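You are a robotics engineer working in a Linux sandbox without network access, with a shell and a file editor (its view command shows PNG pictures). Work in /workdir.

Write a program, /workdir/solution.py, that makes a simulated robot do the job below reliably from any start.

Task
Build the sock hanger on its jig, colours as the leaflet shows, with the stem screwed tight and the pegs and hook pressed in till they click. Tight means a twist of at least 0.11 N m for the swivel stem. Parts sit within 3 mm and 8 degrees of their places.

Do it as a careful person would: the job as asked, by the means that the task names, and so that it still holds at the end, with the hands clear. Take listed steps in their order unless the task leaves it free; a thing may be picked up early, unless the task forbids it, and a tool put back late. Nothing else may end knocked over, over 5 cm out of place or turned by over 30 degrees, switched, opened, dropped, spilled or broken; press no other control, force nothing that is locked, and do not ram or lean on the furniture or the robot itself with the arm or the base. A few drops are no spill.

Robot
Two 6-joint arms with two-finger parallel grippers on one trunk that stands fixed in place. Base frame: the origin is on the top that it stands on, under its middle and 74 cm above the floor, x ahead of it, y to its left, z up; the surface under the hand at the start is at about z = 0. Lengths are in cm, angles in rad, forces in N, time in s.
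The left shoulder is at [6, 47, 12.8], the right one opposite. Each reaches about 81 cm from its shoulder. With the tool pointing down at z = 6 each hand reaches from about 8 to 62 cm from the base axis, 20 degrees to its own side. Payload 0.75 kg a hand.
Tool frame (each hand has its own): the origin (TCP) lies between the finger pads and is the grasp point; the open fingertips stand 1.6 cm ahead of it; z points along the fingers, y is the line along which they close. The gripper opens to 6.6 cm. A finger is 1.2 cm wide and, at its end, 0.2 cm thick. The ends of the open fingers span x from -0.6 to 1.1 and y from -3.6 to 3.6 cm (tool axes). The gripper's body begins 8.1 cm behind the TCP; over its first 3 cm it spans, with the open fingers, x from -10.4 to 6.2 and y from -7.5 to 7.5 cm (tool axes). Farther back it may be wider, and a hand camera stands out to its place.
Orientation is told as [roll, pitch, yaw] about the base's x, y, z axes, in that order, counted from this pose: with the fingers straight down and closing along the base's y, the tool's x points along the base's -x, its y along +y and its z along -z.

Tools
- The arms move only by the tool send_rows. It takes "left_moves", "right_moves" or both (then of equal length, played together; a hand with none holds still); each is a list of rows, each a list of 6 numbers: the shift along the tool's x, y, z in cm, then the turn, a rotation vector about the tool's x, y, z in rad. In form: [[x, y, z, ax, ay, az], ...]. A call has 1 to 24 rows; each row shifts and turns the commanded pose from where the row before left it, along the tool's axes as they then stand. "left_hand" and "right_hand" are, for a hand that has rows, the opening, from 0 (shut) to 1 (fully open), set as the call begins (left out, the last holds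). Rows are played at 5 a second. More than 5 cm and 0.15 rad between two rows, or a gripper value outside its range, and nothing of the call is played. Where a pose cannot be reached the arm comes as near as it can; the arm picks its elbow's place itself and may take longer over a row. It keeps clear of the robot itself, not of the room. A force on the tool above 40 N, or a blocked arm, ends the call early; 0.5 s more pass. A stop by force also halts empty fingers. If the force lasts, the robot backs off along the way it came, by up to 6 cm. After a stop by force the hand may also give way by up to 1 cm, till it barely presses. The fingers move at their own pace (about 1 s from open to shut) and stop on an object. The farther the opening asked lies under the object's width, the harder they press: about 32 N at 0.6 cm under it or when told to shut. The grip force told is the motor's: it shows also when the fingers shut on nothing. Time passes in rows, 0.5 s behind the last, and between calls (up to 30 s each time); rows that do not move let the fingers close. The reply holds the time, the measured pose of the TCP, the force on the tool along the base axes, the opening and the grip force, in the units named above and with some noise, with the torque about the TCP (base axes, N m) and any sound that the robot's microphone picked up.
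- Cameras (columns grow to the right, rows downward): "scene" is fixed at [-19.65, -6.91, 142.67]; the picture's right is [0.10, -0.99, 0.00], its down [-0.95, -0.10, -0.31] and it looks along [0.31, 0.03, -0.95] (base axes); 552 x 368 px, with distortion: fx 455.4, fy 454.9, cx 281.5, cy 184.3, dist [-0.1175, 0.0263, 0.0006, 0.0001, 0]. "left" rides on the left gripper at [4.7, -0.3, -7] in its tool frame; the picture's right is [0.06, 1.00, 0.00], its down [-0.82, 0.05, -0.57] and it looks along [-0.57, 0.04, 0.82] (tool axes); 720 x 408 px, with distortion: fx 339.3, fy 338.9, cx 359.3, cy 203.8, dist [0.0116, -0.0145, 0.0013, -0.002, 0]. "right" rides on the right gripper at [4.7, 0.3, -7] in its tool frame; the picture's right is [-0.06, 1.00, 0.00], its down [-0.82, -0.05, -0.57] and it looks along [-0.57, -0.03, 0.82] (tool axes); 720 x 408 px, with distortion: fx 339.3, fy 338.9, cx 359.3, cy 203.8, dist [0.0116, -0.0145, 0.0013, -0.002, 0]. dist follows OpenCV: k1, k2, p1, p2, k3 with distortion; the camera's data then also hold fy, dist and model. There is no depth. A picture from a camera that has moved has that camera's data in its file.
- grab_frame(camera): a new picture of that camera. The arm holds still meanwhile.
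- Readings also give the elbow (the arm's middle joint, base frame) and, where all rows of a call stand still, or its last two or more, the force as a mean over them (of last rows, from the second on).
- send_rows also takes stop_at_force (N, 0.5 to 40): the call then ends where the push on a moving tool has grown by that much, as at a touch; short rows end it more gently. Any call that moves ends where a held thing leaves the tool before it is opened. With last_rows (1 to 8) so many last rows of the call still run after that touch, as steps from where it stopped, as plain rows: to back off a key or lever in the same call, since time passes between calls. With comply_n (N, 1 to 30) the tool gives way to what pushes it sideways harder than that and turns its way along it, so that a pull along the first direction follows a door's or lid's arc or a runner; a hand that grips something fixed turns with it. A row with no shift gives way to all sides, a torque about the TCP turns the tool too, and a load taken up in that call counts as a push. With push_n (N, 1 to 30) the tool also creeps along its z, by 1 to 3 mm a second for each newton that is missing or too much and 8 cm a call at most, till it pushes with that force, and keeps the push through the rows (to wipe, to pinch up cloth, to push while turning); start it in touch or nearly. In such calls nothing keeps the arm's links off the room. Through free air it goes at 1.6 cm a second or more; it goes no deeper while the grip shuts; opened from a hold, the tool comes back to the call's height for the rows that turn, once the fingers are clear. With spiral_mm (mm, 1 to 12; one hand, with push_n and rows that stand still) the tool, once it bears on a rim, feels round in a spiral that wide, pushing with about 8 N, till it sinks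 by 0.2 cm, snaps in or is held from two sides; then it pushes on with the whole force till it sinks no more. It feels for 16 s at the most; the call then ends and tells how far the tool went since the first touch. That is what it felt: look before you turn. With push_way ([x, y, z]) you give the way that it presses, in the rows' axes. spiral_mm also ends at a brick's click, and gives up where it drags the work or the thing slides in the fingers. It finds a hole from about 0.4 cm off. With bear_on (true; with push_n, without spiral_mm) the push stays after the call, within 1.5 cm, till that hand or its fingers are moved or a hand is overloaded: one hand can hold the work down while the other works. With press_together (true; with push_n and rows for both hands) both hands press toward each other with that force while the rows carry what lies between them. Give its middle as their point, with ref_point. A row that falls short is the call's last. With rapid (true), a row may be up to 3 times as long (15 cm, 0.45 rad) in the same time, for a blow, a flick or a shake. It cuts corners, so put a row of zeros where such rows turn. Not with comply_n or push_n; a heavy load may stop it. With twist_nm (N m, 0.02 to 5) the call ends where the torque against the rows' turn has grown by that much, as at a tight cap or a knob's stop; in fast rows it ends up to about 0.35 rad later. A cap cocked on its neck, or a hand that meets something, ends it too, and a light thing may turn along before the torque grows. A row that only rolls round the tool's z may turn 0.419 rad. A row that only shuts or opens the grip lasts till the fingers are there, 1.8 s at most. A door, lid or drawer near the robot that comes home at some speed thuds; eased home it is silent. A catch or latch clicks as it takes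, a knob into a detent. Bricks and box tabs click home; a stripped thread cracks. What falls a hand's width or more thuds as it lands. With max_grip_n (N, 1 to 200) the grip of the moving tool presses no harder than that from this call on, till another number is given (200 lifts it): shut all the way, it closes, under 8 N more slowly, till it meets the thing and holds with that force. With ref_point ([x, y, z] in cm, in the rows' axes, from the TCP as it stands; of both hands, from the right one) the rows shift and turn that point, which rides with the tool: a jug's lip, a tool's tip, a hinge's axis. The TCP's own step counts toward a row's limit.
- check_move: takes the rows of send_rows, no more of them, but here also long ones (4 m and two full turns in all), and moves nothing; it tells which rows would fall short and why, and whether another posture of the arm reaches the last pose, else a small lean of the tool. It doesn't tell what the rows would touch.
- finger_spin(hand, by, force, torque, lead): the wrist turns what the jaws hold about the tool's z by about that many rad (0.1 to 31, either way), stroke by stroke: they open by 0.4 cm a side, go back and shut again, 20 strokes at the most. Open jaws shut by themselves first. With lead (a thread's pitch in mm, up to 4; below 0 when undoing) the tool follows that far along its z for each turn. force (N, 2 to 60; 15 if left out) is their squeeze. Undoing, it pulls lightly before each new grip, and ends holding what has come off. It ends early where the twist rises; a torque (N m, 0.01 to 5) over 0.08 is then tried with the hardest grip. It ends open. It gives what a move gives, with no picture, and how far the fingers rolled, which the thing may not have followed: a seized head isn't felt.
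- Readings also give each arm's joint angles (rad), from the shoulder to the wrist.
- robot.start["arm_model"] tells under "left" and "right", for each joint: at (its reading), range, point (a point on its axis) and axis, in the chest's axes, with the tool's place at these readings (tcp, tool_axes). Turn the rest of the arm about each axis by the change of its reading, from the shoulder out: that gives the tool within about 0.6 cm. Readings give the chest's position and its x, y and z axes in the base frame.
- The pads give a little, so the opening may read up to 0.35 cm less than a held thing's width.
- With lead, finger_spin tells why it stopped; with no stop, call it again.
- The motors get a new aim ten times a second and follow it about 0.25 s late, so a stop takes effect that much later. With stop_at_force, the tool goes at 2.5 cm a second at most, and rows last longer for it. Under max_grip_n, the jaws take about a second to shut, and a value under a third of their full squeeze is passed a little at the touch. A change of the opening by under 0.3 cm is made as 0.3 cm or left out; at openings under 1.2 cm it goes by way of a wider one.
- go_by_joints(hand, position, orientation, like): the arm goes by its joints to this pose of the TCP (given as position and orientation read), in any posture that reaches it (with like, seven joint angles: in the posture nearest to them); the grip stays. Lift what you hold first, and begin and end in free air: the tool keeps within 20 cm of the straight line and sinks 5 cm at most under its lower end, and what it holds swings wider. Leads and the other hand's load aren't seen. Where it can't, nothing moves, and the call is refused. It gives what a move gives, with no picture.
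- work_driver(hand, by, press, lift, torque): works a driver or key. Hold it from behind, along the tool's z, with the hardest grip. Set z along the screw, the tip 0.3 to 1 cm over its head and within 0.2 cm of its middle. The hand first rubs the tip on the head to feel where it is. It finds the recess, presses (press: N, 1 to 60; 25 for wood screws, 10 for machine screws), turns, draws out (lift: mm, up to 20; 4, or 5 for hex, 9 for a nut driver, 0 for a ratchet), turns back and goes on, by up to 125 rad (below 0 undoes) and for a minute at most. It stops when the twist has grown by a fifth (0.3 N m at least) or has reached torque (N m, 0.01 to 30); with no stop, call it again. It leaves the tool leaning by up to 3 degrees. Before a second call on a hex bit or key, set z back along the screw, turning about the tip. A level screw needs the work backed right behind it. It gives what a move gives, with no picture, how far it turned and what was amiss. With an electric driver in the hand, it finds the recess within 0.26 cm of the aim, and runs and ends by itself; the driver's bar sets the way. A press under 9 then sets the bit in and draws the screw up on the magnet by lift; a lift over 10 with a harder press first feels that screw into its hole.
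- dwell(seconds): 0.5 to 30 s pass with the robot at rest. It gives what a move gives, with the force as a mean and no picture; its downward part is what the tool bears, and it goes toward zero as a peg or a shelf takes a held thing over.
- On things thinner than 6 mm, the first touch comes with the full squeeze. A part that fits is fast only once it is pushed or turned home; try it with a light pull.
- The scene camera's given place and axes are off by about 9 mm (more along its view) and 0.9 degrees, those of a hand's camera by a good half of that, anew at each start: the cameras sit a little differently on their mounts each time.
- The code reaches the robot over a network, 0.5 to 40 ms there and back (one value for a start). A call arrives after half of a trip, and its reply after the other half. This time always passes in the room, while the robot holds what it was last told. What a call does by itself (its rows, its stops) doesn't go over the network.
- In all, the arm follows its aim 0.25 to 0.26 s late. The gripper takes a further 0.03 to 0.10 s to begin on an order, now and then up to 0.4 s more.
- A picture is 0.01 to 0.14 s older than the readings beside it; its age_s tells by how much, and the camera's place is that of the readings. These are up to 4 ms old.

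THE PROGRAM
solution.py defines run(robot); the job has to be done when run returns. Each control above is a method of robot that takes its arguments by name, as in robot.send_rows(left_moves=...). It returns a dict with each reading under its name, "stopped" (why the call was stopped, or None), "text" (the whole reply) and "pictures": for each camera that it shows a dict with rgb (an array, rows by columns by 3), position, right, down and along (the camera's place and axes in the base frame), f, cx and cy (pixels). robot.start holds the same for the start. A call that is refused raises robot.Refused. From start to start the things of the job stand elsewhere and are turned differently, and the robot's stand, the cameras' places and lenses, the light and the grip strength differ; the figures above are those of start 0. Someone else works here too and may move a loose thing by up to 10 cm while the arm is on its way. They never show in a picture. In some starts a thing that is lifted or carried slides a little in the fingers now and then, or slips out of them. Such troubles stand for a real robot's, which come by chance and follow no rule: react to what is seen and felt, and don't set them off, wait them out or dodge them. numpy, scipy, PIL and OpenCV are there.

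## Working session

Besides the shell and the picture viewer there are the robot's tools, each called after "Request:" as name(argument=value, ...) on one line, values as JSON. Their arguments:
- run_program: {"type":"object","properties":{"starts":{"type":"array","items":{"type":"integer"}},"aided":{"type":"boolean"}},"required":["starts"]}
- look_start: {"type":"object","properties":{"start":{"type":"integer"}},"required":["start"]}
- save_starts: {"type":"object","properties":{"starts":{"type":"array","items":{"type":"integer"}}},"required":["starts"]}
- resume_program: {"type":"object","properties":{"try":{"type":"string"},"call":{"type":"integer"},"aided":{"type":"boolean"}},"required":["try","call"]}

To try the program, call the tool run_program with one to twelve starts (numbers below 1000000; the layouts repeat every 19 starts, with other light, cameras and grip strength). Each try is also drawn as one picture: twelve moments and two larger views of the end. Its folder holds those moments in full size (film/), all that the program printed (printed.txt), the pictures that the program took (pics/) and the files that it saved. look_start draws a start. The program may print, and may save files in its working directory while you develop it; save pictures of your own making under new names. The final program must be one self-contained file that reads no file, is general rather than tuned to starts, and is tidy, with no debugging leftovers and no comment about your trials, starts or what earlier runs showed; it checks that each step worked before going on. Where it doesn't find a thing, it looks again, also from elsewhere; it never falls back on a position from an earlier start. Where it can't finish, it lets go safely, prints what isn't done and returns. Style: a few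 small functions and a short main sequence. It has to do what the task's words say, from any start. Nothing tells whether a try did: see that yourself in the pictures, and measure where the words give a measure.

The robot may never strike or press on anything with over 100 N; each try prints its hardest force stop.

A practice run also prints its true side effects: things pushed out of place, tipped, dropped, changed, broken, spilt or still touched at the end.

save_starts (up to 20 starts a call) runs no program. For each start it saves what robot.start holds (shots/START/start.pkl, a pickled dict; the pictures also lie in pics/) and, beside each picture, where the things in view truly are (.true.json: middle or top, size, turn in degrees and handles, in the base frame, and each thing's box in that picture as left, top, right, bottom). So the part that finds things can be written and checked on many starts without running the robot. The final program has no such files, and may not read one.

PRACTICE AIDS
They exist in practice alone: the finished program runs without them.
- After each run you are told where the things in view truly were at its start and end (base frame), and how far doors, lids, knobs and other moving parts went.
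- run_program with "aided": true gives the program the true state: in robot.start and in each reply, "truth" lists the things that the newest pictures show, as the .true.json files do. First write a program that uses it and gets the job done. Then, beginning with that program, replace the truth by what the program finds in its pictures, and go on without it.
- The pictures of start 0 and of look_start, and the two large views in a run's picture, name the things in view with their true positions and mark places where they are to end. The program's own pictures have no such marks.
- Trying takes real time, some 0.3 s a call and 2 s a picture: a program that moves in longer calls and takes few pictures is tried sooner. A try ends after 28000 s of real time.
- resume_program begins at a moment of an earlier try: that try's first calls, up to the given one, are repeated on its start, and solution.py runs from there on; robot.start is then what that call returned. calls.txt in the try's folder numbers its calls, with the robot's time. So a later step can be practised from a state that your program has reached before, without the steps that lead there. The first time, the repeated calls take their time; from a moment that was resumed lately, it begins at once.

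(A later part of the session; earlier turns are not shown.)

```bash
cd /workdir && sh dev/build.sh && wc -l src/* solution.py && cat dev/build.sh && cat src/a_base.py
```

```text
1649 solution.py
   332 src/a_base.py
   231 src/b_vision.py
   157 src/c_things.py
   215 src/d_bench.py
   326 src/e_handling.py
   293 src/f_job.py
  1649 solution.py
  3203 total
#!/bin/sh
# dev build: sh dev/build.sh [extra files]; final build: sh dev/build.sh final
cd /workdir
if [ "$1" = final ]; then cat src/[a-y]_*.py > solution.py; else cat src/[a-y]_*.py dev/shim.py "$@" > solution.py; fi
python -m py_compile solution.py && wc -l solution.py
"""Builds the sock hanger on its jig: twelve pegs as the leaflet shows, then the stem, then the hook.

Lengths are in cm and angles in rad. A pose is a 4 x 4 matrix; most helpers also take stacks of poses.
"""
from collections import namedtuple
from contextlib import suppress
from itertools import product

import cv2
import numpy as np
from numpy.linalg import inv, norm
from scipy.optimize import least_squares
from scipy.spatial.transform import Rotation


class Trouble(Exception):
    """A step did not go as planned."""


class NoWay(Trouble):
    """No free path was found."""


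class Stopped(Trouble):
    """The robot ended a move early."""


# ---------------------------------------------------------------- poses and solids

X, Y, Z = range(3)
UP = np.array([0.0, 0.0, 1.0])
CHANCE = np.random.default_rng(0)
Solid = namedtuple("Solid", "pose half radius pad")  # a box, widened by a radius round its z axis


def unit(v):
    return v / norm(v, axis=-1, keepdims=True)


def shift(*xyz):
    offset = np.stack(np.broadcast_arrays(*xyz), -1) if len(xyz) == 3 else np.asarray(xyz[0])
    pose = np.tile(np.eye(4), offset.shape[:-1] + (1, 1))
    pose[..., :3, 3] = offset
    return pose


def turn(axis, angle):
    pose = np.tile(np.eye(4), np.shape(angle) + (1, 1))
    i, j = (axis + 1) % 3, (axis + 2) % 3
    pose[..., i, i] = pose[..., j, j] = np.cos(angle)
    pose[..., j, i], pose[..., i, j] = np.sin(angle), -np.sin(angle)
    return pose


def from_row(row):
    """The pose for a shift followed by a rotation vector."""
    pose = shift(row[..., :3])
    pose[..., :3, :3] = Rotation.from_rotvec(row[..., 3:]).as_matrix()
    return pose


def to_row(pose):
    return np.concatenate([at(pose), Rotation.from_matrix(pose[..., :3, :3]).as_rotvec()], -1)


def at(pose):
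    return pose[..., :3, 3]


def carry(pose, points):
    return points @ pose[..., :3, :3].swapaxes(-1, -2) + pose[..., None, :3, 3]


def grid(*axes):
    """All combinations of the given values, one array for each axis."""
    return np.array(list(product(*axes)), float).T


def gaps(points, solid):
    """How far each point lies outside a solid's padding."""
    beyond = np.abs(carry(inv(solid.pose), points)) - solid.half
    out = np.maximum(beyond, 0)
    side = np.hypot(out[:, 0], out[:, 1]) + np.minimum(beyond[:, :2].max(1), 0) - solid.radius
    inside = np.minimum(np.maximum(side, beyond[:, 2]), 0)
    return np.hypot(np.maximum(side, 0), out[:, 2]) + inside - solid.pad


def clearance(balls, solids, most=3.0):
    """The least gap to any solid, for each set of balls (rows of x, y, z, radius)."""
    flat = balls.reshape(-1, 4)
    gap = np.full(len(flat), most, float)
    for solid in solids:
        reach = np.abs(solid.pose[:3, :3]) @ np.add(solid.half, [solid.radius, solid.radius, 0])
        reach, middle = reach + solid.pad + most, at(solid.pose)
        near = np.flatnonzero(flat[:, Z] - flat[:, 3] < middle[Z] + reach[Z])
        for axis in (Y, X):
            near = near[np.abs(flat[near, axis] - middle[axis]) - flat[near, 3] < reach[axis]]
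        gap[near] = np.minimum(gap[near], gaps(flat[near, :3], solid) - flat[near, 3])
    return gap.reshape(balls.shape[:-1]).min(-1)


def skin(sections, step, radius):
    """Balls over the surface of a block given by its cross-sections (z, x0, x1, y0, y1)."""
    def spaced(a, b):
        return np.linspace(a, b, int(np.max(np.abs(np.subtract(b, a))) / step) + 2)
    levels = np.vstack([spaced(a, b)[:-1] for a, b in zip(sections, sections[1:])] + [sections[-1]])
    return np.array([(x, y, z, radius) for z, x0, x1, y0, y1 in levels
                     for x in spaced(x0, x1) for y in spaced(y0, y1)
                     if x in (x0, x1) or y in (y0, y1) or z == levels[0][0]])


def carry_balls(pose, balls):
    points = carry(pose, balls[:, :3])
    return np.concatenate([points, np.broadcast_to(balls[:, 3:], points.shape[:-1] + (1,))], -1)


# ---------------------------------------------------------------- the arms

OPEN = 6.6
TIP = 1.6  # the fingertips' place along the tool's z
FINGER = skin([(TIP, -.42, .82, 0, .2), (-3.8, -2.1, 2.9, 0, 2.2), (-5, -1.8, 2.6, 0, 2.4),
               (-7.5, -1.5, 2.3, 0, 2.4)], 1.2, 0.02)
FINGER_CORNERS = np.vstack([grid((-.45, .85), (0, .25), [TIP]).T, grid((-1.8, 2.2), (0, 2.2), (-3.8, -7)).T])
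PALM = np.vstack([skin([(-7.5, -1.3, 2.3, -7.5, 7.5), (-9.8, -1.3, 2.3, -7.5, 7.5)], 1.9, 0.2),
                  skin([(-7.2, 2.3, 6.3, -1.1, 1.1), (-9.6, 2.3, 6.3, -1.1, 1.1)], 1.4, 0.1),
                  skin([(-9.7, -10.2, 2, -3.3, 3.3), (-13.7, -11.6, 2, -3.3, 3.3)], 2.3, 0.5),
                  [(0, 0, z, 3.6) for z in (-15, -18, -21)]])
FOREARM = np.array([(x, 0, 0, 3.8) for x in range(0, 30, 3)], float)
LOWEST = np.array([-2.9, -1.7, 0.45, -2.95, 0.35, -2.97])  # the wrist stays bent one way
HIGHEST = np.array([2.9, 1.15, 2.95, 2.95, 2.12, 2.97])
DEAD_BAND = np.array([4, 3, 6, 2.5, 2, 3.5]) * 1e-3  # how far friction makes each joint trail its aim,
BAND_BY_REACH = np.array([0, .19, 0, 0, 0, 0]) * 1e-3  # and how much more for each cm that the arm reaches out
GIVE = np.array([3, 3, 5, 12, 15, 30]) * 1e-5  # rad for each N cm on a joint
TRANSIT_ROOM = 2.0


def hand(width):
    finger = FINGER + [0, width / 2, 0, 0]
    return np.vstack([finger, finger * [1, -1, 1, 1], PALM])


class Arm:
    """One arm: its kinematics, corrected by calibration, and its moves."""

    def __init__(self, robot, side):
        self.robot, self.side = robot, side
        self.sign = 1 if side == "left" else -1
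        self.shoulder = np.add(robot.start["arm_model"][side]["point"][1], [0, 0, 12.8])
        self.errors = np.zeros(18)  # of the joints' zeros, the shoulder's pose and the camera's pose
        self.load = self.hold = None  # the part in the fingers, and its pose in the tool's frame
        self.clicked = False
        self.read(robot.start)
        self.aim, self.sag = self.q, np.zeros(6)

    def links(self, q):
        """Poses of the upper arm, the forearm and the tool for joint angles free of error."""
        q = np.moveaxis(q, -1, 0)
        upper = shift(self.shoulder) @ turn(Z, -self.sign * q[0]) @ turn(Y, q[1])
        fore = upper @ shift(6, 0, 30) @ turn(Y, q[2] - np.pi / 2)
        wrist = turn(X, -self.sign * q[3]) @ turn(Y, q[4]) @ turn(X, -self.sign * q[5])
        return upper, fore, fore @ shift(30, 0, 0) @ wrist @ shift(20, 0, 0) @ turn(Y, np.pi / 2)

    def footing(self):
        return shift(self.shoulder) @ from_row(self.errors[6:12]) @ shift(-self.shoulder)

    def tool(self, q=None):
        """Where the tool truly is at these readings of the joints."""
        return self.footing() @ self.links((self.q if q is None else q) + self.errors[:6])[2]

    def joints(self, pose, slack=0):
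        """Readings that put the tool at a pose; NaN if it is out of reach."""
        pose = inv(self.footing()) @ pose
        x, y, z = np.moveaxis(at(pose) - 20 * pose[..., :3, Z] - self.shoulder, -1, 0)
        out, upper, kink = np.hypot(x, y), np.hypot(6, 30), np.arctan2(6, 30)
        span = np.hypot(out, z)
        with np.errstate(invalid="ignore"):
            lift = np.pi / 2 - np.arctan2(z, out) - np.arccos((span ** 2 + 36) / (2 * upper * span)) - kink
            elbow = np.pi - np.arccos((1836 - span ** 2) / (60 * upper)) + kink
        swing = np.arctan2(y, x)
        w = turn(Y, np.pi / 2 - lift - elbow) @ turn(Z, -swing) @ pose @ turn(Y, -np.pi / 2)
        q = np.stack([-self.sign * swing, lift, elbow, -self.sign * np.arctan2(w[..., 1, 0], -w[..., 2, 0]),
                      np.arccos(w[..., 0, 0].clip(-1, 1)), -self.sign * np.arctan2(w[..., 0, 1], w[..., 0, 2])], -1)
        q = q - self.errors[:6]
        return np.where(((q > LOWEST - slack) & (q < HIGHEST + slack)).all(-1, keepdims=True), q, np.nan)

    def jacobian(self, q):
        poses = self.links(q + np.vstack([np.zeros(6), 1e-5 * np.eye(6)]))[2]
        return to_row(inv(poses[0]) @ poses[1:]).T / 1e-5

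    def balls(self, q, width, loaded=True):
        """The forearm, the hand and what it holds, as balls."""
        _, fore, tool = (self.footing() @ link for link in self.links(q + self.errors[:6]))
        balls = hand(width)
        if self.load and loaded:
            balls = np.vstack([balls, carry_balls(self.hold, self.load.kind.balls)])
        return np.concatenate([carry_balls(tool, balls), carry_balls(fore, FOREARM)], -2)

    def fingers(self):
        """The corners of each finger."""
        return [carry(self.tool(), (FINGER_CORNERS + [0, self.width / 2, 0]) * [1, side, 1]) for side in (1, -1)]

    def solids(self, q=None):
        """The arm as an obstacle for the other one."""
        upper, fore, tool = self.links((self.q if q is None else q) + self.errors[:6])
        return [Solid(upper @ shift(3, 0, 15), (6, 4, 19), 0, 3),
                Solid(fore @ shift(15, 0, 0), (18, 4, 4), 0, 3),
                Solid(tool @ shift(.4, 0, -3), (3, 4.5, 4.6), 0, 2),
                Solid(tool @ shift(2.5, 0, -8.6), (3.8, 7.5, 1.3), 0, 2.5),
                Solid(tool @ shift(-4, 0, -12), (7.5, 3.3, 2.3), 0, 2.5),
                Solid(tool @ shift(0, 0, -18), (0, 0, 5), 3.6, 2.5),
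                *([Solid(tool @ self.hold, (0, 0, 7.5), 2.5, 1)] if self.load else [])]

    def read(self, reply):
        """Takes in a reply; the joints' coarse readings are sharpened by that of the tool's pose."""
        self.reply, self.width = reply, reply[self.side + "_width"]
        roll, pitch, yaw = reply[self.side + "_orientation"]
        told = shift(reply[self.side + "_position"]) @ turn(Z, yaw) @ turn(Y, pitch) @ turn(X, roll)
        q = np.delete(reply[self.side + "_joint angles"], 2)
        weights = np.array([.1, .1, .1, 1, 1, 1])
        slope = weights[:, None] * self.jacobian(q)
        miss = weights * to_row(inv(self.links(q)[2]) @ told @ turn(Y, np.pi))
        self.q = q + np.linalg.solve(slope.T @ slope + np.eye(6), slope.T @ miss)

    def spaced(self, corners, fine=1):
        """Joint angles through the corners, near enough to each other to be played as rows."""
        path = []
        for a, b in zip(corners, corners[1:]):
            poses = self.links(np.linspace(a, b, 9))[2]
            steps = to_row(inv(poses[:-1]) @ poses[1:])
            count = 8 * max(norm(steps[:, :3], axis=1).max() / 4, norm(steps[:, 3:], axis=1).max() / .12)
            path.extend(np.linspace(a, b, int(max(count, np.abs(b - a).max() / .15) * fine) + 2)[1:])

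    def settle(self):
        """Tells the robot outright to stay where it is, so that its aim is known exactly."""
        told = (self.reply[self.side + name] for name in ("_position", "_orientation", "_joint angles"))
        self.aim = self.q
        self.read(self.robot.go_by_joints(hand=self.side, **dict(zip(("position", "orientation", "like"), told))))

    def play(self, aims, width=None, **options):
        """Sends the motors through a list of aims, and listens for a click."""
        aims = self.spaced([self.aim, *aims])
        if width is not None:
            options[self.side + "_hand"] = min(width / OPEN, 1.0)
        for part in np.split(aims, range(24, len(aims), 24)):
            poses = self.links(np.vstack([self.aim, part]))[2]
            options[self.side + "_moves"] = np.round(to_row(inv(poses[:-1]) @ poses[1:]), 7).tolist()
            self.read(self.robot.send_rows(**options))
            self.clicked |= any(word in str(self.reply.get("heard")) for word in ("snap", "click"))
            self.aim = part[-1]
            if self.reply["stopped"] or "out of reach" in self.reply["text"] or norm(self.aim - self.q) > .4:
                self.aim = self.q
                raise Stopped(self.reply["stopped"] or "the %s arm did not follow" % self.side)

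    def follow(self, path, **options):
        """Moves the joints along a path, aiming beyond it by their sag and their friction; and learns the sag."""
        _, elbow, tool = self.links(path[-1])
        band = DEAD_BAND + BAND_BY_REACH * norm((at(elbow + tool) / 2 - self.shoulder)[:2])
        gone, way, aims = norm((path[-1] - self.q)[:5]), np.zeros(6), []
        for before, q in zip([self.q, *path], path):
            way = np.clip(way + (q - before) / .004, -1, 1)
            aims.append(q + self.sag + band * way)
        self.play([*aims, aims[-1]], **options)
        if norm(self.reply[self.side + "_wrist_force"]) < 14:
            miss = path[-1] - self.q
            self.sag = self.sag + miss * min(.45 + gone, 1, (.012 + .05 * gone) / np.abs(miss).max())

    def slide(self, goal, step=1.5, **options):
        self.follow(self.line(goal, step), **options)

    def line(self, goal, step):
        """Joint angles along the straight line from the tool's pose to another."""
        start = self.tool()
        move = to_row(inv(start) @ goal)
        count = int(max(norm(move[:3]) / step, norm(move[3:]) / .08)) + 1
        path = self.joints(start @ from_row(np.linspace(0, 1, count + 1)[1:, None] * move), slack=.07)
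        if not (np.abs(np.diff([self.q, *path], axis=0)) < .7).all():
            raise Trouble("the %s arm cannot follow the line" % self.side)
        return path

    def trace(self, poses, within=.2):
        """Goes gently through the poses, correcting the tool's place at each."""
        for pose in poses:
            misses, sag = [at(self.tool() - pose)], self.sag
            while len(misses) < 2 or norm(misses[-1] * [1, 1, .7]) > within and len(misses) < 6:
                self.slide(pose, np.clip(norm(misses[-1]) / 3, .15, .6), stop_at_force=22)
                misses.append(at(self.tool() - pose))
                if len(misses) > 3 and min(misses[-2:] @ unit(misses[-3])) > max(.5, .7 * norm(misses[-3])):
                    self.sag = sag
                    raise Trouble("something is in the way of the %s hand" % self.side)

    def press(self, goal):
        """Pushes straight down to the goal ever harder, eases off, and if nothing clicked tries afresh."""
        for most in (23, 26, 29):
            path = self.line(goal, .3) + self.sag
            give = GIVE * (-UP @ goal[:3, :3] @ self.jacobian(path[-1])[:3])
            self.play(path + np.linspace(3, 8, len(path))[:, None] * give)
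            for force in range(12, 53, 4):
                short = (self.tool() - goal)[Z, 3]
                if self.clicked or short < -.5 or self.reply[self.side + "_wrist_force"][Z] > most:
                    break
                self.play([path[-1] + force * give] * 2)
            self.play([self.q + self.sag] * 3)
            if self.clicked or abs(short) > .8:
                return
            self.trace([shift(0, 0, short + .5) @ goal], .1)

    def grip(self, width, **options):
        for _ in range(2):
            with suppress(Stopped):
                return self.play([self.aim] * 2, width, **options)

    def route(self, goal, solids, width):
        """Corners of a free path to the goal: straight if it can be, else by ever wider detours."""
        ends = clearance(self.balls(np.array([self.q, goal]), width), solids)
        for attempt in range(1000):
            size = .15 + attempt % 90 / 60
            detour = CHANCE.normal([0, -.18, -.3, 0, 0, 0], [.25, .2, .25, .3, .4, .5], (2, 6)) * size
            along = np.sort(CHANCE.uniform(-.5, 1.5, (2, 1)), 0).clip(0, 1)
            vias = (self.q + along * (goal - self.q) + detour).clip(LOWEST, HIGHEST)
            corners = [self.q, *vias[:(attempt > 0) + (attempt > 10)], goal]
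            path = self.spaced(corners, fine=2)
            gone = np.cumsum(norm(np.diff([self.q, *path], axis=0), axis=1)) * 4
            need = np.minimum(np.minimum(ends[0] + gone, ends[1] + gone[-1] - gone) - .3, TRANSIT_ROOM)
            if all((clearance(self.balls(path[k::3], width), solids) >= need[k::3]).all()
                   for k in range(min(3, len(path)))):
                return corners
        raise NoWay("no free way for the %s arm" % self.side)

    def travel(self, goal, solids, width=None):
        corners = self.route(goal, solids, max(self.width, width or 0))
        self.follow(self.spaced(np.repeat(corners, 2, 0)[1:-1]), width=width)  # a pause keeps corners from being cut
```

```bash
cd /workdir && cat src/b_vision.py src/c_things.py
```

```text
# ---------------------------------------------------------------- pictures

def ramp(value, low, high):
    return np.clip((value - low) / (high - low), 0, 1)


def hull(pixels):
    return pixels[cv2.convexHull(pixels.astype(np.float32), returnPoints=False)[:, 0]]


COLOURS = {  # ramps on a pixel's tones, counted from those of the table; the lowest of them counts
    "blue": lambda r, b, light: [ramp(1.6 * b - r, .2, .8)],
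    "red": lambda r, b, light: [ramp(r + .8 * b, .35, .65), ramp(light, -2.6, -2.2)],
    "yellow": lambda r, b, light: [ramp(.25 * light - b, .18, .38), ramp(.17 * light - b - r, -.1, .04)],
    "white": lambda r, b, light: [ramp(r + b + .15 * light, .14, .34), ramp(r + b, .1, .2), ramp(b - .5 * r, -.2, -.1),
                                  ramp(r - .5 * b, -.15, -.03), ramp(light, -.8, -.4)],
    "shaded white": lambda r, b, light: [ramp(r + b, .07, .22), ramp(b - .5 * r, -.2, -.08),
                                         ramp(r - .5 * b, -.12, -.02), ramp(light, -1.3, -.9)],
    "grey": lambda r, b, light: [ramp(np.abs(r - b), .4, .25), ramp(light, -.8, -.5)],
    "jet": lambda r, b, light: [ramp(np.abs(r - b + .05), .5, .35), ramp(light, -.5, -.9)],
    "wood": lambda r, b, light: [ramp(r - .6 * b + .2 * np.minimum(light, 0), .1, .24), ramp(r + b, -.35, -.15),
                                 ramp(r + b, .75, .55)],
    "black": lambda r, b, light: [ramp(light, .1, -.7), ramp(r, .03, .11), ramp(r, .8, .6)],
}


class View:
    """A picture freed of distortion, with its camera's pose and maps of the colours in it."""

    def __init__(self, picture, arm):
        self.focal = np.array([picture["f"], picture.get("fy", picture["f"])])
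        self.middle = np.array([picture["cx"], picture["cy"]])
        self.size = picture["rgb"].shape[1::-1]
        lens = np.vstack([np.c_[np.diag(self.focal), self.middle], UP])
        bend = np.array(picture.get("dist", [0.0] * 5))
        maps = cv2.initUndistortRectifyMap(lens, bend, None, lens, self.size, cv2.CV_32FC1)
        self.rgb = cv2.remap(picture["rgb"], *maps, cv2.INTER_LINEAR, borderMode=cv2.BORDER_REPLICATE)
        told = shift(picture["position"])
        told[:3, :3] = Rotation.from_matrix(np.c_[picture["right"], picture["down"], picture["along"]]).as_matrix()
        self.arm, self.q, self.mount = arm, arm.q, inv(arm.links(arm.q)[2]) @ told
        self.fingers, self.maps = arm.fingers(), {}
        self.place()
        self.uncover()

    def uncover(self):
        """Takes the whole picture into account again, but for its rim and the hand's own fingers."""
        self.clear = np.pad(np.ones(np.subtract(self.size[::-1], 6), np.uint8), 3)
        for points in self.fingers:
            self.hide(points)

    def place(self):
        self.pose = self.arm.tool(self.q) @ self.mount @ from_row(self.arm.errors[12:])

    def project(self, points, camera=None):
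        local = carry(inv(self.pose if camera is None else camera), points)
        return local[..., :2] / np.maximum(local[..., 2:], 0.5) * self.focal + self.middle

    def onto(self, pixels, height, camera=None):
        """Where the pixels' rays meet a level plane."""
        camera = self.pose if camera is None else camera
        rays = np.c_[(pixels - self.middle) / self.focal, np.ones(len(pixels))] @ camera[:3, :3].T
        return at(camera) + rays * (height - camera[Z, 3]) / np.minimum(rays[:, 2:], -1e-3)

    def corners(self, points):
        return hull(self.project(points)).round().astype(np.int32)

    def hide(self, points):
        """Leaves the part of the picture that a convex thing covers out of account."""
        corners = self.corners(points)
        cv2.fillConvexPoly(self.clear, corners, 0)
        cv2.polylines(self.clear, [corners], True, 0, 5)

    def tones(self):
        """Logarithms of red over green, blue over green, and green."""
        red, green, blue = cv2.split(np.log(cv2.GaussianBlur(self.rgb + np.float32(4), (0, 0), .7)))
        return red - green, blue - green, green

    def table_tone(self):
        """The commonest of the greenish tones in the picture."""
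        tones, tone = np.dstack(self.tones())[::6, ::6].reshape(-1, 3), np.array([-.2, -.13, 0])
        for _ in range(4):
            tone = np.median(tones[np.argsort(norm((tones - tone)[:, :2], axis=1))[:len(tones) // 5]], 0)
        return tone

    def colour(self, name, blur=0):
        """How surely each pixel has that colour, from 0 to 255."""
        if name not in self.maps:
            tones = [tone - np.float32(table) for tone, table in zip(self.tones(), self.arm.table_tone)]
            self.maps[name] = (255 * np.min(COLOURS[name](*tones), 0)).astype(np.uint8)
        return cv2.GaussianBlur(self.maps[name], (0, 0), blur) if blur else self.maps[name]

    def keep_new(self, name, backdrop):
        """Keeps of a colour only what differs from an earlier view from the same place, soft shadows apart."""
        now, before = (np.log(cv2.GaussianBlur(view.rgb + np.float32(15), (0, 0), 1)) for view in (self, backdrop))
        spots = carry(self.pose, grid((-15, 15), (-15, 15), [28]).T)  # the camera may have crept a little
        creep = cv2.getPerspectiveTransform(*(view.project(spots).astype(np.float32) for view in (backdrop, self)))
        before = cv2.warpPerspective(before, creep, self.size, borderMode=cv2.BORDER_REPLICATE)
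        change = (128 + 100 * (now - before)).clip(0, 255).astype(np.uint8)
        change = cv2.absdiff(change, cv2.medianBlur(change, 81)).max(-1)
        new = self.colour({"white": "grey", "black": "jet"}.get(name, name)) * ramp(change, 7., 20.)
        self.maps[name] = cv2.morphologyEx(new.astype(np.uint8), cv2.MORPH_OPEN, np.ones((3, 3)))

    def fill_gaps(self, name):
        """Fills in narrow gaps in a colour, as that between a peg's legs."""
        self.maps[name] = cv2.morphologyEx(self.colour(name), cv2.MORPH_CLOSE, np.ones((9, 9)))

    def index(self, points):
        """Where the points show in the flattened picture; those beyond it fall on its rim."""
        lens = np.vstack([np.c_[np.diag(self.focal), self.middle + .5], UP]) @ inv(self.pose)[:3]
        column, row, depth = (lens[:, :3] @ points.reshape(-1, 3).T + lens[:, 3:]).astype(np.float32)
        column, row = ((along / np.maximum(depth, 1e-3)).clip(0, size - 1).astype(np.int32)
                       for along, size in zip((column, row), self.size))
        return (row * self.size[0] + column).reshape(points.shape[:-1])


def evidence(views, colour, points, blur=0):
    """How much each point has the colour, from 0 to 1, in the views that see it; and whether any does."""
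    total, seen = np.zeros((2,) + points.shape[:-1], np.uint16)
    for view in views:
        index = view.index(points)
        total += np.take(view.colour(colour, blur) * view.clear, index)
        seen += np.take(view.clear, index)
    return total / np.maximum(seen, 1) / 255, seen > 0


def fit(views, colour, outline, spread, blurs):
    """Finds the numbers, each near zero, with which a shape covers just what has its colour.

    outline(view, numbers, pixels) tells how far the pixels lie outside the shape, in pixels.
    """
    steps = np.zeros(len(spread) + 1)

    def outside(view, steps, pixels):  # the last number widens the shape, as colours bleed
        return outline(view, steps[:-1] * spread, pixels) - .2 * steps[-1]
    for blur in blurs:
        samples = []
        for view in views:
            pixels = band(view, lambda pixels: outside(view, steps, pixels), 2 * blur + 1)
            pixels = CHANCE.permutation(pixels)[:int(6000 / blur)]
            samples.append((view, pixels, view.colour(colour, blur / 2)[pixels[:, 1], pixels[:, 0]] / 255))

        def misfit(trial):
            return np.concatenate([.5 - .5 * np.tanh(outside(view, trial, pixels) / blur) - shade
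                                   for view, pixels, shade in samples] + [trial])
        steps = least_squares(misfit, steps, max_nfev=6, ftol=1e-3, xtol=1e-3, loss="soft_l1", f_scale=.3).x
    return steps[:-1] * spread


def band(view, outside, width):
    """The pixels in clear view that lie within some width of an outline."""
    coarse = np.mgrid[3:view.size[0] - 3:7, 3:view.size[1] - 3:7].reshape(2, -1).T
    coarse = coarse[np.abs(outside(coarse)) < width + 5]
    pixels = (coarse[:, None] + np.mgrid[-3:4, -3:4].reshape(2, -1).T).reshape(-1, 2)
    return pixels[(np.abs(outside(pixels)) < width) & (view.clear[pixels[:, 1], pixels[:, 0]] > 0)]


# ---------------------------------------------------------------- the ring, and calibration on it

RING_BOTTOM, RING_TOP = 7.6, 8.35
EYES = np.array([(radius * np.cos(k * np.pi / 4), radius * np.sin(k * np.pi / 4), RING_TOP)
                 for radius, first in ((6, 1), (11.5, 0), (11.5, 1)) for k in range(first, 8, 2)])
ERROR_SPREAD = np.repeat([.05, .05, .3, .005, .6, .01], 3)


def ring_outside(x, y):
    """How far points lie outside the ring, seen from above."""
    x, y = np.maximum(np.abs(x), np.abs(y)), np.minimum(np.abs(x), np.abs(y))
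    out = np.hypot(x, y)
    eye = np.min([np.hypot(x - a, y - b) for a, b, _ in EYES[::4]], 0)
    parts = [np.abs(out - 11.5) - .37, np.abs(out - 6) - .335, np.maximum(y - .445, out - 11.5),
             eye - 1.4, out - 1.8]
    return np.maximum(np.min(parts, 0), .975 - eye)


def ring_match(view, poses, blur):
    """How well the ring, at each of some poses, matches the blue in a view."""
    points = np.random.default_rng(0).uniform([-14, -14, 8], [14, 14, 8], (500, 3))
    pattern = ramp(ring_outside(points[:, X], points[:, Y]), .6, -.2)
    blue = evidence([view], "blue", carry(poses, points), blur)[0]
    blue, pattern = blue - blue.mean(1, keepdims=True), pattern - pattern.mean()
    return blue @ pattern / (norm(blue, axis=1) + 1) / norm(pattern)


def find_ring(view, around, reach, yaws):
    """The ring's pose as a view shows it, or None."""
    x, y = grid(*[np.arange(-reach, reach, .6)] * 2)
    blur = .35 * view.focal[0] / norm(at(view.pose) - at(around))
    places = around @ shift(x, y, 0)
    places = places[np.argsort(-evidence([view], "blue", at(places) + 8 * UP, 2 * blur)[0])[:150]]
    poses = np.concatenate([places @ turn(Z, yaw) @ shift(0, 0, z) for yaw in yaws for z in (-1, 0, 1)])
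    match = ring_match(view, poses, blur)
    return poses[match.argmax()] if match.max() > .3 else None


def camera_by_ring(view, ring, blurs=(7, 4, 2.5, 1.3, 1.3)):
    """The camera's pose in the ring's frame, found from a near guess at the ring's pose; or None."""
    camera = inv(ring) @ view.pose
    pivot = shift(0, 0, norm(at(camera) - 8 * UP))

    def outline(view, row, pixels):
        trial = camera @ pivot @ from_row(row) @ inv(pivot)
        low, high = view.onto(pixels, RING_BOTTOM, trial), view.onto(pixels, RING_TOP, trial)
        points = np.array([low, (low + high) / 2, high])
        return ring_outside(points[..., X], points[..., Y]).min(0) * view.focal[0] / norm(low - at(trial), axis=1)
    row = fit([view], "blue", outline, np.array([2, 2, 2, .1, .1, .1]), blurs)
    camera = camera @ pivot @ from_row(row) @ inv(pivot)
    return camera if ring_match(view, (view.pose @ inv(camera))[None], 2)[0] > .5 else None


def solve_errors(arms, ring, sightings):
    """Sets the arms' errors so that their cameras' poses agree with those that the ring showed.

    Returns the ring's pose and how badly each sighting fits.
    """
    ahead, scales = shift(0, 0, 25), np.array([.03, .03, .05, .004, .004, .002])

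    def ring_at(steps):
        return ring @ shift(3 * steps[-3], 3 * steps[-2], 0) @ turn(Z, .1 * steps[-1])

    def misfit(steps):
        for arm, errors in zip(arms, steps[:-3].reshape(2, -1)):
            arm.errors = errors * ERROR_SPREAD
        for view, _ in sightings:
            view.place()
        misses = [inv(ring_at(steps) @ camera @ ahead) @ view.pose @ ahead for view, camera in sightings]
        return np.r_[(to_row(np.array(misses)) / scales).ravel(), steps]
    steps = np.r_[np.concatenate([arm.errors / ERROR_SPREAD for arm in arms]), 0, 0, 0]
    steps = least_squares(misfit, steps, loss="soft_l1", f_scale=3, max_nfev=12, ftol=1e-4).x
    return ring_at(steps), norm(misfit(steps)[:-len(steps)].reshape(-1, 6), axis=1)


# ---------------------------------------------------------------- the things, and how they are found

class Kind:
    """The shape of a thing, made of convex pieces, and the ways in which it may stand or lie."""

    def __init__(self, name, rests, rods=(), boxes=(), inside=None, outside=()):
        self.name, self.rests, self.solids, balls = name, rests, list(boxes), []
        self.pieces = self.covers = [box_corners(solid) for solid in boxes]
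        for a, b in np.array(rods, float):
            length, around = norm(b[:3] - a[:3]), np.arange(16) * np.pi / 8
            pose = shift((a + b)[:3] / 2) @ turn(Y, np.arctan2(b[X] - a[X], b[Z] - a[Z]))
            self.solids.append(Solid(pose, (0, 0, length / 2), (a[3] + b[3]) / 2, 0))
            self.pieces.append(carry(pose, np.array([(r * np.cos(t), r * np.sin(t), z) for t in around
                                                     for z, r in ((-length / 2, a[3]), (length / 2, b[3]))])))
            balls.extend(np.linspace(a, b, int(length) + 3)[1:-1])
        self.balls = np.array(balls)
        around = at(turn(Z, np.arange(6) * np.pi / 3) @ shift(.6, 0, 0))
        self.body = np.array([ball[:3] + ball[3] * way for ball in balls for way in around])
        self.inside = self.balls[:, :3] if inside is None else np.array(inside, float)
        self.outside = np.array(outside, float).reshape(-1, 3)

    def outline(self, view, pose, pixels):
        """How far the pixels lie outside the thing's picture."""
        distances = []
        for piece in self.pieces:
            corners = hull(view.project(carry(pose, piece)))
            normals = unit(np.roll(corners, -1, 0) - corners)[:, ::-1] * [1, -1]
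            distances.append((pixels @ normals.T - (corners * normals).sum(1)).max(1))
        return np.min(distances, 0)


def drum(z0, r0, z1, r1):
    return (0, 0, z0, r0), (0, 0, z1, r1)


def box(x, y, z, *half):
    return Solid(shift(x, y, z), half, 0, 0)


def box_corners(solid):
    return carry(solid.pose, grid(*[(-half, half) for half in solid.half]).T)


STAND_TOP = 7.4
ARC = [(2.1 * np.cos(t), 0, 5.3 + 2.1 * np.sin(t), .42) for t in np.linspace(-np.pi / 2, 3.5, 10)]
PEG = Kind("peg", [shift(0, 0, 1.25) @ turn(Y, -1.44)],
           rods=[drum(-.7, 1.2, .7, 1.2), drum(-1.7, .85, 0, .87), drum(-6.9, .4, -1, .65)],
           inside=[(0, y, z) for y in (-.8, 0, .8) for z in (-.35, .35)] + [(0, 0, -z) for z in np.arange(1.3, 6.7, .7)],
           outside=[(0, y * side, z) for side in (1, -1) for y, z in
                    ((.6, 1.6), (1.9, 0), (1.3, -2.8), (1.2, -4), (1.1, -5.2), (1.1, -6.3), (.3, -7.7))])
STEM = Kind("stem", [shift(0, 0, 3.7), shift(0, 0, STAND_TOP + 3.7), shift(0, 0, 1.3) @ turn(Y, np.pi / 2)],
            rods=[drum(-3.7, 1.3, 1.3, 1.3), drum(0, .38, 2.5, .38)],
            inside=grid((-.7, .7), (-.7, .7), (-3, -1, 1)).T, outside=grid((-2.5, 2.5), (-2.5, 2.5), (-1, 1)).T)
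HOOK = Kind("hook", [shift(0, 0, 1.5), shift(0, 0, STAND_TOP + 1.5), shift(0, 0, 1.1) @ turn(X, 1.66)],
            rods=[drum(-1.5, 1.1, .85, 1.1), drum(0, .45, 3.4, .42), *zip(ARC, ARC[1:])])
BLOCK = box(0, 0, -3.7, 11, 5.8, 3.7)  # the space that a stand takes up
STAND = Kind("stand", [shift(0, 0, STAND_TOP)], boxes=[BLOCK],
             inside=grid((-10, -7, -2.7, 2.7, 7, 10), (-4.8, 0, 4.8), [0]).T,
             outside=np.vstack([grid((-9, -3, 3, 9), (-7.3, 7.3), [0]).T, grid((-12.5, 12.5), (-4, 0, 4), [0]).T]))
STAND.solids = [box(0, 0, -.7, 11, 5.8, .7), box(10.3, 0, -3.7, .7, 5.8, 3.7), box(-10.3, 0, -3.7, .7, 5.8, 3.7),
                box(0, 0, -7.2, 11, 5.8, .2)]  # its long sides are open, and a peg may lie on its floor
STAND.covers = [box_corners(solid) for solid in STAND.solids[:3]]
LEAFLET = Kind("leaflet", [turn(Y, np.pi / 6) @ shift(0, 0, 13)],
               boxes=[box(.1, 0, 2.5, .1, 21, 15),
                      Solid(shift(0, 0, -13) @ turn(Y, -np.pi / 6) @ shift(10, 0, .1), (9.6, 21, .1), 0, 0)],
               inside=np.vstack([grid([0], (-19.5, -11, -1, 9, 19.5), (-11, -2.5, 2.5, 10.5)).T]),
               outside=np.vstack([grid([-.5], (-18, -9, 0, 9, 18), [-14]).T, grid([0], (-23, 23), (-11, -7, -3)).T]))
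JIG = Kind("jig", [], rods=[drum(0, 13, 1.2, 13), drum(0, 12.05, RING_TOP, 12.05), drum(RING_TOP, .9, 10.2, .9),
                            *[((x, y, RING_BOTTOM, 1.4), (x, y, z, 1.4)) for x, y, z in EYES[4:]]])
FOOT = Kind("foot", [], rods=[drum(0, 11.2, .7, 11.2), drum(0, 8, 17, 8)])
FOOT.solids[0] = Solid(shift(0, 0, 4.5), (0, 0, 4.5), 11.7, 0)  # the room that the robot keeps round it
MAST = Kind("mast", [], rods=[drum(0, 6, 8, 6), ((0, 0, 0, 3.5), (-3, 0, 20, 3.5))])
FLAT = (.5, .5, 0, 0, 0, .2)  # how freely a thing shifts and turns in a fit


class Thing:
    def __init__(self, kind, colour, pose):
        self.kind, self.colour, self.pose = kind, colour, pose

    def __str__(self):
        return "%s %s" % (self.colour, self.kind.name)

    def solids(self, pad=0):
        return [solid._replace(pose=self.pose @ solid.pose, pad=pad) for solid in self.kind.solids]

    def hide_in(self, views):
        for view, piece in product(views, self.kind.covers):
            view.hide(carry(self.pose, piece))

    def match(self, views, poses=None):
        """How much more the thing's colour shows inside it than around it, and how much of it is in view."""
        poses = self.pose if poses is None else poses
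        inside, seen = evidence(views, self.colour, carry(poses, self.kind.inside))
        outside = evidence(views, self.colour, carry(poses, self.kind.outside))[0]
        return inside.mean(-1) - outside.sum(-1) / max(len(self.kind.outside), 1), seen.mean(-1)

    def lacks(self, view):
        """How much of the thing is in view but has not its colour."""
        inside, seen = evidence([view], self.colour, carry(self.pose, self.kind.inside))
        return np.mean(seen & (inside < .2))

    def support(self, views):
        """How many of the pixels that the thing covers have its colour, less those that have not."""
        total = 0
        for view in views:
            shape = np.zeros_like(view.clear)
            for piece in self.kind.pieces:
                cv2.fillConvexPoly(shape, view.corners(carry(self.pose, piece)), 1)
            total += np.sum(np.where(view.colour(self.colour)[shape & view.clear > 0] > 50, 1, -.6))
        return total

    def refine(self, views, spread, frame=np.eye(4), blurs=(5, 2.5, 1.3)):
        """Fits the pose to the views; the spread tells how freely it may shift and turn along a frame's axes."""
        free, pivot = np.flatnonzero(spread), shift(at(self.pose) - at(frame)) @ frame

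        def moved(numbers):
            return pivot @ from_row(np.bincount(free, numbers, 6)) @ inv(pivot) @ self.pose

        def outline(view, numbers, pixels):
            return self.kind.outline(view, moved(numbers), pixels)
        self.pose = moved(fit(views, self.colour, outline, np.array(spread)[free], blurs))

    def refine_at_rest(self, views):
        """Fits the pose of a thing that stands or lies; a peg is also tried end for end."""
        self.refine(views, FLAT)
        if self.kind is PEG:
            middle = shift(at(self.pose @ shift(0, 0, -3.1)))
            turned = Thing(PEG, self.colour, middle @ turn(Z, np.pi) @ inv(middle) @ self.pose)
            turned.refine(views, FLAT)
            if turned.support(views) > 1.12 * abs(self.support(views)):
                self.pose = turned.pose


def find(views, kind, colour, count, least=.45):
    """Up to so many things of a kind and colour, the clearest first. They are then hidden in the views."""
    step = .5 if len(kind.balls) else 1.5
    x, y = grid(np.arange(3, 75, step), np.arange(-56, 56, step))
    rests = np.repeat([shift(0, 0, rest[Z, 3]) @ shift(-at(rest)) @ rest for rest in kind.rests], len(x), 0)
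    places = np.tile(shift(x, y, 0), (len(kind.rests), 1, 1))
    likely = evidence(views, colour, at(places) + at(rests))[0] > .45
    poses = (places[likely] @ turn(Z, np.arange(0, 6.2, np.pi / 18))[:, None] @ rests[likely]).reshape(-1, 4, 4)
    found = []
    for _ in range(count + 3):
        match = Thing(kind, colour, None).match(views, poses)[0]
        poses = poses[np.argsort(-match)[:min(np.sum(match > least - .15), 3000)]]
        if len(found) == count or not len(poses):
            break
        thing = Thing(kind, colour, poses[0])
        near = sorted(views, key=lambda view: norm(at(view.pose) - at(poses[0])) / (thing.match([view])[1] + .01))
        thing.refine_at_rest(near[:4])
        if thing.match(views)[0] > least:
            found.append(thing)
            thing.hide_in(views)
        poses = poses[norm(at(poses) - at(poses[0]), axis=1) > 1]
    return found
```

```bash
cd /workdir && cat src/d_bench.py
```

```text
# ---------------------------------------------------------------- the bench

WALLS = [box(82, 0, 50, 10, 90, 50), box(30, 67, 50, 90, 10, 50), box(30, -67, 50, 90, 10, 50),
         Solid(shift(-2, 0, 50), (0, 0, 50), 6, 0)]
TABLE = box(30, 0, -5, 90, 90, 5)
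UNSEEN = [box(45, 0, 8, 37, 50, 9), box(70, 0, 14, 15, 40, 14)]  # kept clear of till the things are found
PARK = np.array([.15, -.35, 1.55, 0, 1.7, 0])
WANTED = [(STEM, "black", 1), (HOOK, "blue", 1), (STAND, "wood", 2), (LEAFLET, "white", 1),
          (PEG, "red", 4), (PEG, "yellow", 4), (PEG, "white", 4)]
AROUND = np.arange(0, 6.2, np.pi / 4)


def cameras(target, azimuths, tilts, distances, rolls=np.arange(-3, 3.2, .4)):
    """Poses of a camera that looks at a point."""
    azimuth, tilt, distance, roll = grid(azimuths, tilts, distances, rolls)
    return shift(target) @ turn(Z, azimuth) @ turn(Y, tilt) @ shift(0, 0, distance) @ turn(X, np.pi) @ turn(Z, roll)


def screened(points, poses, solids, shares):
    """For each camera pose, the share of the points with a solid on some stretch of the line toward it."""
    spots = np.linspace(*shares, 12)[:, None] * (at(poses)[:, None, None] - points[:, None]) + points[:, None]
    return np.mean(clearance(np.insert(spots, 3, 0, -1), solids, .1) < 0, 1)


class Bench:
    """The two arms, and what is known of the things between them."""

    def __init__(self, robot):
        self.robot, self.arms = robot, [Arm(robot, "left"), Arm(robot, "right")]
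        self.fixed = [Thing(FOOT, None, shift(6, 47, 0)), Thing(FOOT, None, shift(6, -47, 0)),
                      Thing(MAST, None, shift(-2, 0, 0))]
        self.ring, self.loose, self.unseen = None, [], UNSEEN
        self.placed, self.begun = {}, None  # the parts on the ring, by their seats; and the seat last worked on
        self.move, self.failed = None, []  # the move last begun, and those that led to trouble
        self.dragged = {}  # how far each stand was moved, told by its being on the left
        for arm in self.arms:
            view = View(robot.start["pictures"][arm.side], arm)
            arm.mount, arm.table_tone = view.mount, view.table_tone()

    def other(self, arm):
        return self.arms[arm is self.arms[0]]

    def things(self):
        return self.fixed + list(self.placed.values()) + self.loose

    def all(self, kind, colour):
        return [thing for thing in self.loose if (thing.kind, thing.colour) == (kind, colour)]

    def solids(self, but=()):
        return WALLS + self.unseen + [solid for thing in self.things() if thing not in but for solid in thing.solids()]

    def go(self, arm, q, width=None):
        arm.travel(q, [TABLE, *self.solids(), *self.other(arm).solids()], width)

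    def park(self, *arms):
        for arm in arms:
            if np.abs(arm.q - PARK).max() > .15:
                self.go(arm, PARK)

    def picture(self, arm):
        return View(self.robot.grab_frame(camera=arm.side)["pictures"][arm.side], arm)

    def postures(self, arm, poses, also=()):
        """The postures that put the arm's camera at the poses; NaN unless they are well clear of everything."""
        q, solids = arm.joints(poses @ inv(arm.mount)), [TABLE, *self.solids(), *self.other(arm).solids(), *also]
        able = np.flatnonzero(np.isfinite(q[:, 0]))
        q[able[clearance(arm.balls(q[able], OPEN), solids) < 2.5]] = np.nan
        return q

    def look(self, arm, poses, costs=0, also=()):
        """A view from the best of some camera poses, in a list that is empty if none can be reached."""
        q = self.postures(arm, poses, also)
        costs = costs + .1 * norm(q - arm.q, axis=1)
        for k in np.argsort(costs)[:np.isfinite(costs).sum()][:12:4]:
            with suppress(NoWay):
                self.go(arm, q[k], OPEN)
                return [self.picture(arm)]
        return []

    def look_across(self, arm, part, sides, holder=(), costs=0):
        """A view from one of some sides on a part above the ring, with nothing before it nor the leaflet behind."""
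        points = carry(part.pose, part.kind.balls[[0, len(part.kind.balls) // 2, -1], :3])
        points[:, Z] = np.maximum(points[:, Z], RING_TOP + 1)
        poses = cameras(points.mean(0), sides, (.85, 1, 1.15), (18, 22, 27))
        before = [*self.solids([part]), *(solid._replace(pad=.3) for solid in holder[3:6])]
        costs = np.repeat(costs + 0 * sides, len(poses) // len(sides)) + 3 * screened(points, poses, before, (.1, .9))
        costs += screened(points, poses, self.all(LEAFLET, "white")[0].solids(2.5), (0, -1.8))
        costs += .03 * norm(at(poses) - points[0], axis=1) + .5 * poses[:, Z, Z] ** 2
        return self.look(arm, poses, costs, holder)

    def look_down(self, spots):
        views = []
        for arm in self.arms:
            self.park(self.other(arm))
            mine = [spot for spot in spots if (spot[Y] > 0) == (arm.sign > 0)]
            while mine:
                mine.sort(key=lambda spot: -norm(spot - at(arm.tool())[:2]))
                spot = np.r_[mine.pop(), 0]
                poses = cameras(spot, AROUND[::2], (0, .15, .3), (33, 37))
                patch = spot + grid((-2, 0, 2), (-2, 0, 2), [1]).T
                views += self.look(arm, poses, screened(patch, poses, self.solids(), (.06, .36)))
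        return views

    def find_things(self, views):
        """Finds everything anew. Returns how many things are missing."""
        self.loose = []
        for view in views:
            view.uncover()
        for thing in self.things():
            thing.hide_in(views)
        for kind, colour, count in WANTED:
            count -= sum((part.kind, part.colour) == (kind, colour) for part in self.placed.values())
            self.loose += find(views, kind, colour, count)
        self.loose = [thing for thing in self.loose if self.possible(thing)]
        return sum(count for _, _, count in WANTED) - len(self.loose) - len(self.placed)

    def possible(self, thing):
        """Whether a part that seems to be seen could be there, and not within a stand or the like."""
        bulky = [solid for other in self.fixed + self.all(STAND, "wood") for solid in other.solids()]
        least = -1.4 if thing.kind is PEG else -.8
        return not len(thing.kind.balls) or clearance(carry_balls(thing.pose, thing.kind.balls), bulky) > least

    def survey(self):
        """Looks the bench over; where things are missing, also along the stands and the jig, and farther out."""
        self.loose, self.unseen = [], UNSEEN
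        views = self.look_down(grid((16, 31, 46), (-40, -27, -14, 14, 27, 40)).T)
        for arm in self.arms:
            views += self.look(arm, cameras([55, 8 * arm.sign, 8], (2.8, 3.1, 3.4), (.5, .7, .9), (26, 31)))
            self.park(arm)
        if self.find_things(views):
            edges = np.vstack([grid((-7, 7), (-6.5, 6.5), [0]).T, grid((-14, 14), [0], [0]).T])
            spots = [carry(stand.pose, edges) for stand in self.all(STAND, "wood")]
            spots.append(at(self.ring @ turn(Z, AROUND) @ shift(16, 0, 0)))
            views += self.look_down(np.vstack(spots)[:, :2])
            if self.find_things(views):
                views += self.look_down(np.vstack([grid((24, 40, 56), (-50, 50)).T, grid([57], (-33, -17, 17, 33)).T]))
                self.find_things(views)
        if len(self.all(STAND, "wood")) < 2 or not self.all(LEAFLET, "white"):
            raise Trouble("the stands and the leaflet were not all found")
        self.unseen = []

    def check(self, view):
        """Brings what is known into line with a new view."""
        for thing in self.things():
            if thing not in self.loose or self.confirm(thing, view):
                thing.hide_in([view])
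            elif thing.kind is PEG:
                self.loose.remove(thing)
            else:
                raise Trouble("the %s is not where it was" % thing)
        for kind, colour, _ in WANTED[-3:]:
            self.loose += find([view], kind, colour, 2, .65)

    def confirm(self, thing, view):
        """Fits a thing's pose anew if the view shows it well. Returns whether it is still about where it was."""
        before, (match, seen) = thing.pose, thing.match([view])
        near = norm(at(view.pose - thing.pose)) < 2 * view.pose[Z, 3]
        if thing.kind is not PEG and thing.lacks(view) > (.5 if len(thing.kind.balls) else .15):
            return False
        if thing.kind is STAND and near and seen > .2:
            thing.refine([view], (.4, .4, 0, 0, 0, .03), blurs=(12, 5, 2))
            return norm(at(thing.pose - before)) < 1
        if near and seen > .55 and match > .4 * seen:
            if thing.kind is PEG and thing.colour == "white" and at(inv(thing.pose) @ view.pose)[Z] > 2:
                view.hide(carry(thing.pose, PEG.pieces[0][1::2]))  # its shaded end looks like the table
            thing.refine_at_rest([view])
        return not (near and thing.kind is PEG and thing.lacks(view) > .25)


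def varied(postures, count):
    """So many of the postures, as unlike each other as can be."""
    postures = postures[np.isfinite(postures[:, 0])]
    chosen = [postures[0]]
    for _ in range(count):
        apart = norm((postures[:, None] - chosen) * [2, 2, 2, 1, 1, .4], axis=-1).min(1)
        chosen.append(postures[apart.argmax()])
    return sorted(chosen[1:], key=lambda q: q[5])


def locate_ring(bench):
    """The ring's rough pose."""
    for arm in bench.arms:
        arm.settle()
        bench.go(arm, PARK, OPEN)
        arm.table_tone = bench.picture(arm).table_tone()
    for x, y in ((35, 0), (27, 8), (27, -8), (43, 8), (43, -8)):
        arm = bench.arms[y < 0]
        bench.park(bench.other(arm))
        for view in bench.look(arm, cameras([x, y, 8], AROUND, (.1, .3, .5), [35])):
            ring = find_ring(view, shift(x, y, 0), 20, np.arange(-.75, .8, .15))
            if ring is not None:
                return shift(0, 0, -ring[Z, 3]) @ ring
    raise Trouble("the ring was not found")


def calibrate(bench):
    """Looks at the ring from many postures, to learn its pose and the errors of the arms' readings."""
    ring, sightings, misses = locate_ring(bench), [], []
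    for arm in bench.arms:
        bench.park(bench.other(arm))
        poses = cameras(at(ring) + 8 * UP, AROUND, (.1, .4, .7), (22, 27, 33), np.arange(-3, 3.2, .7))
        for q in varied(bench.postures(arm, poses), 10):
            bench.go(arm, q, OPEN)
            view = bench.picture(arm)
            rough = find_ring(view, ring, 7, (-.08, 0, .08))
            camera = None if rough is None else camera_by_ring(view, rough)
            if camera is not None:
                sightings.append((view, camera))
                ring, misses = solve_errors(bench.arms, ring, sightings)
    if np.sum(np.less(misses, 8)) < 16:
        raise Trouble("the views of the ring do not agree")
    bench.ring = ring
    bench.fixed.append(Thing(JIG, None, ring))
```

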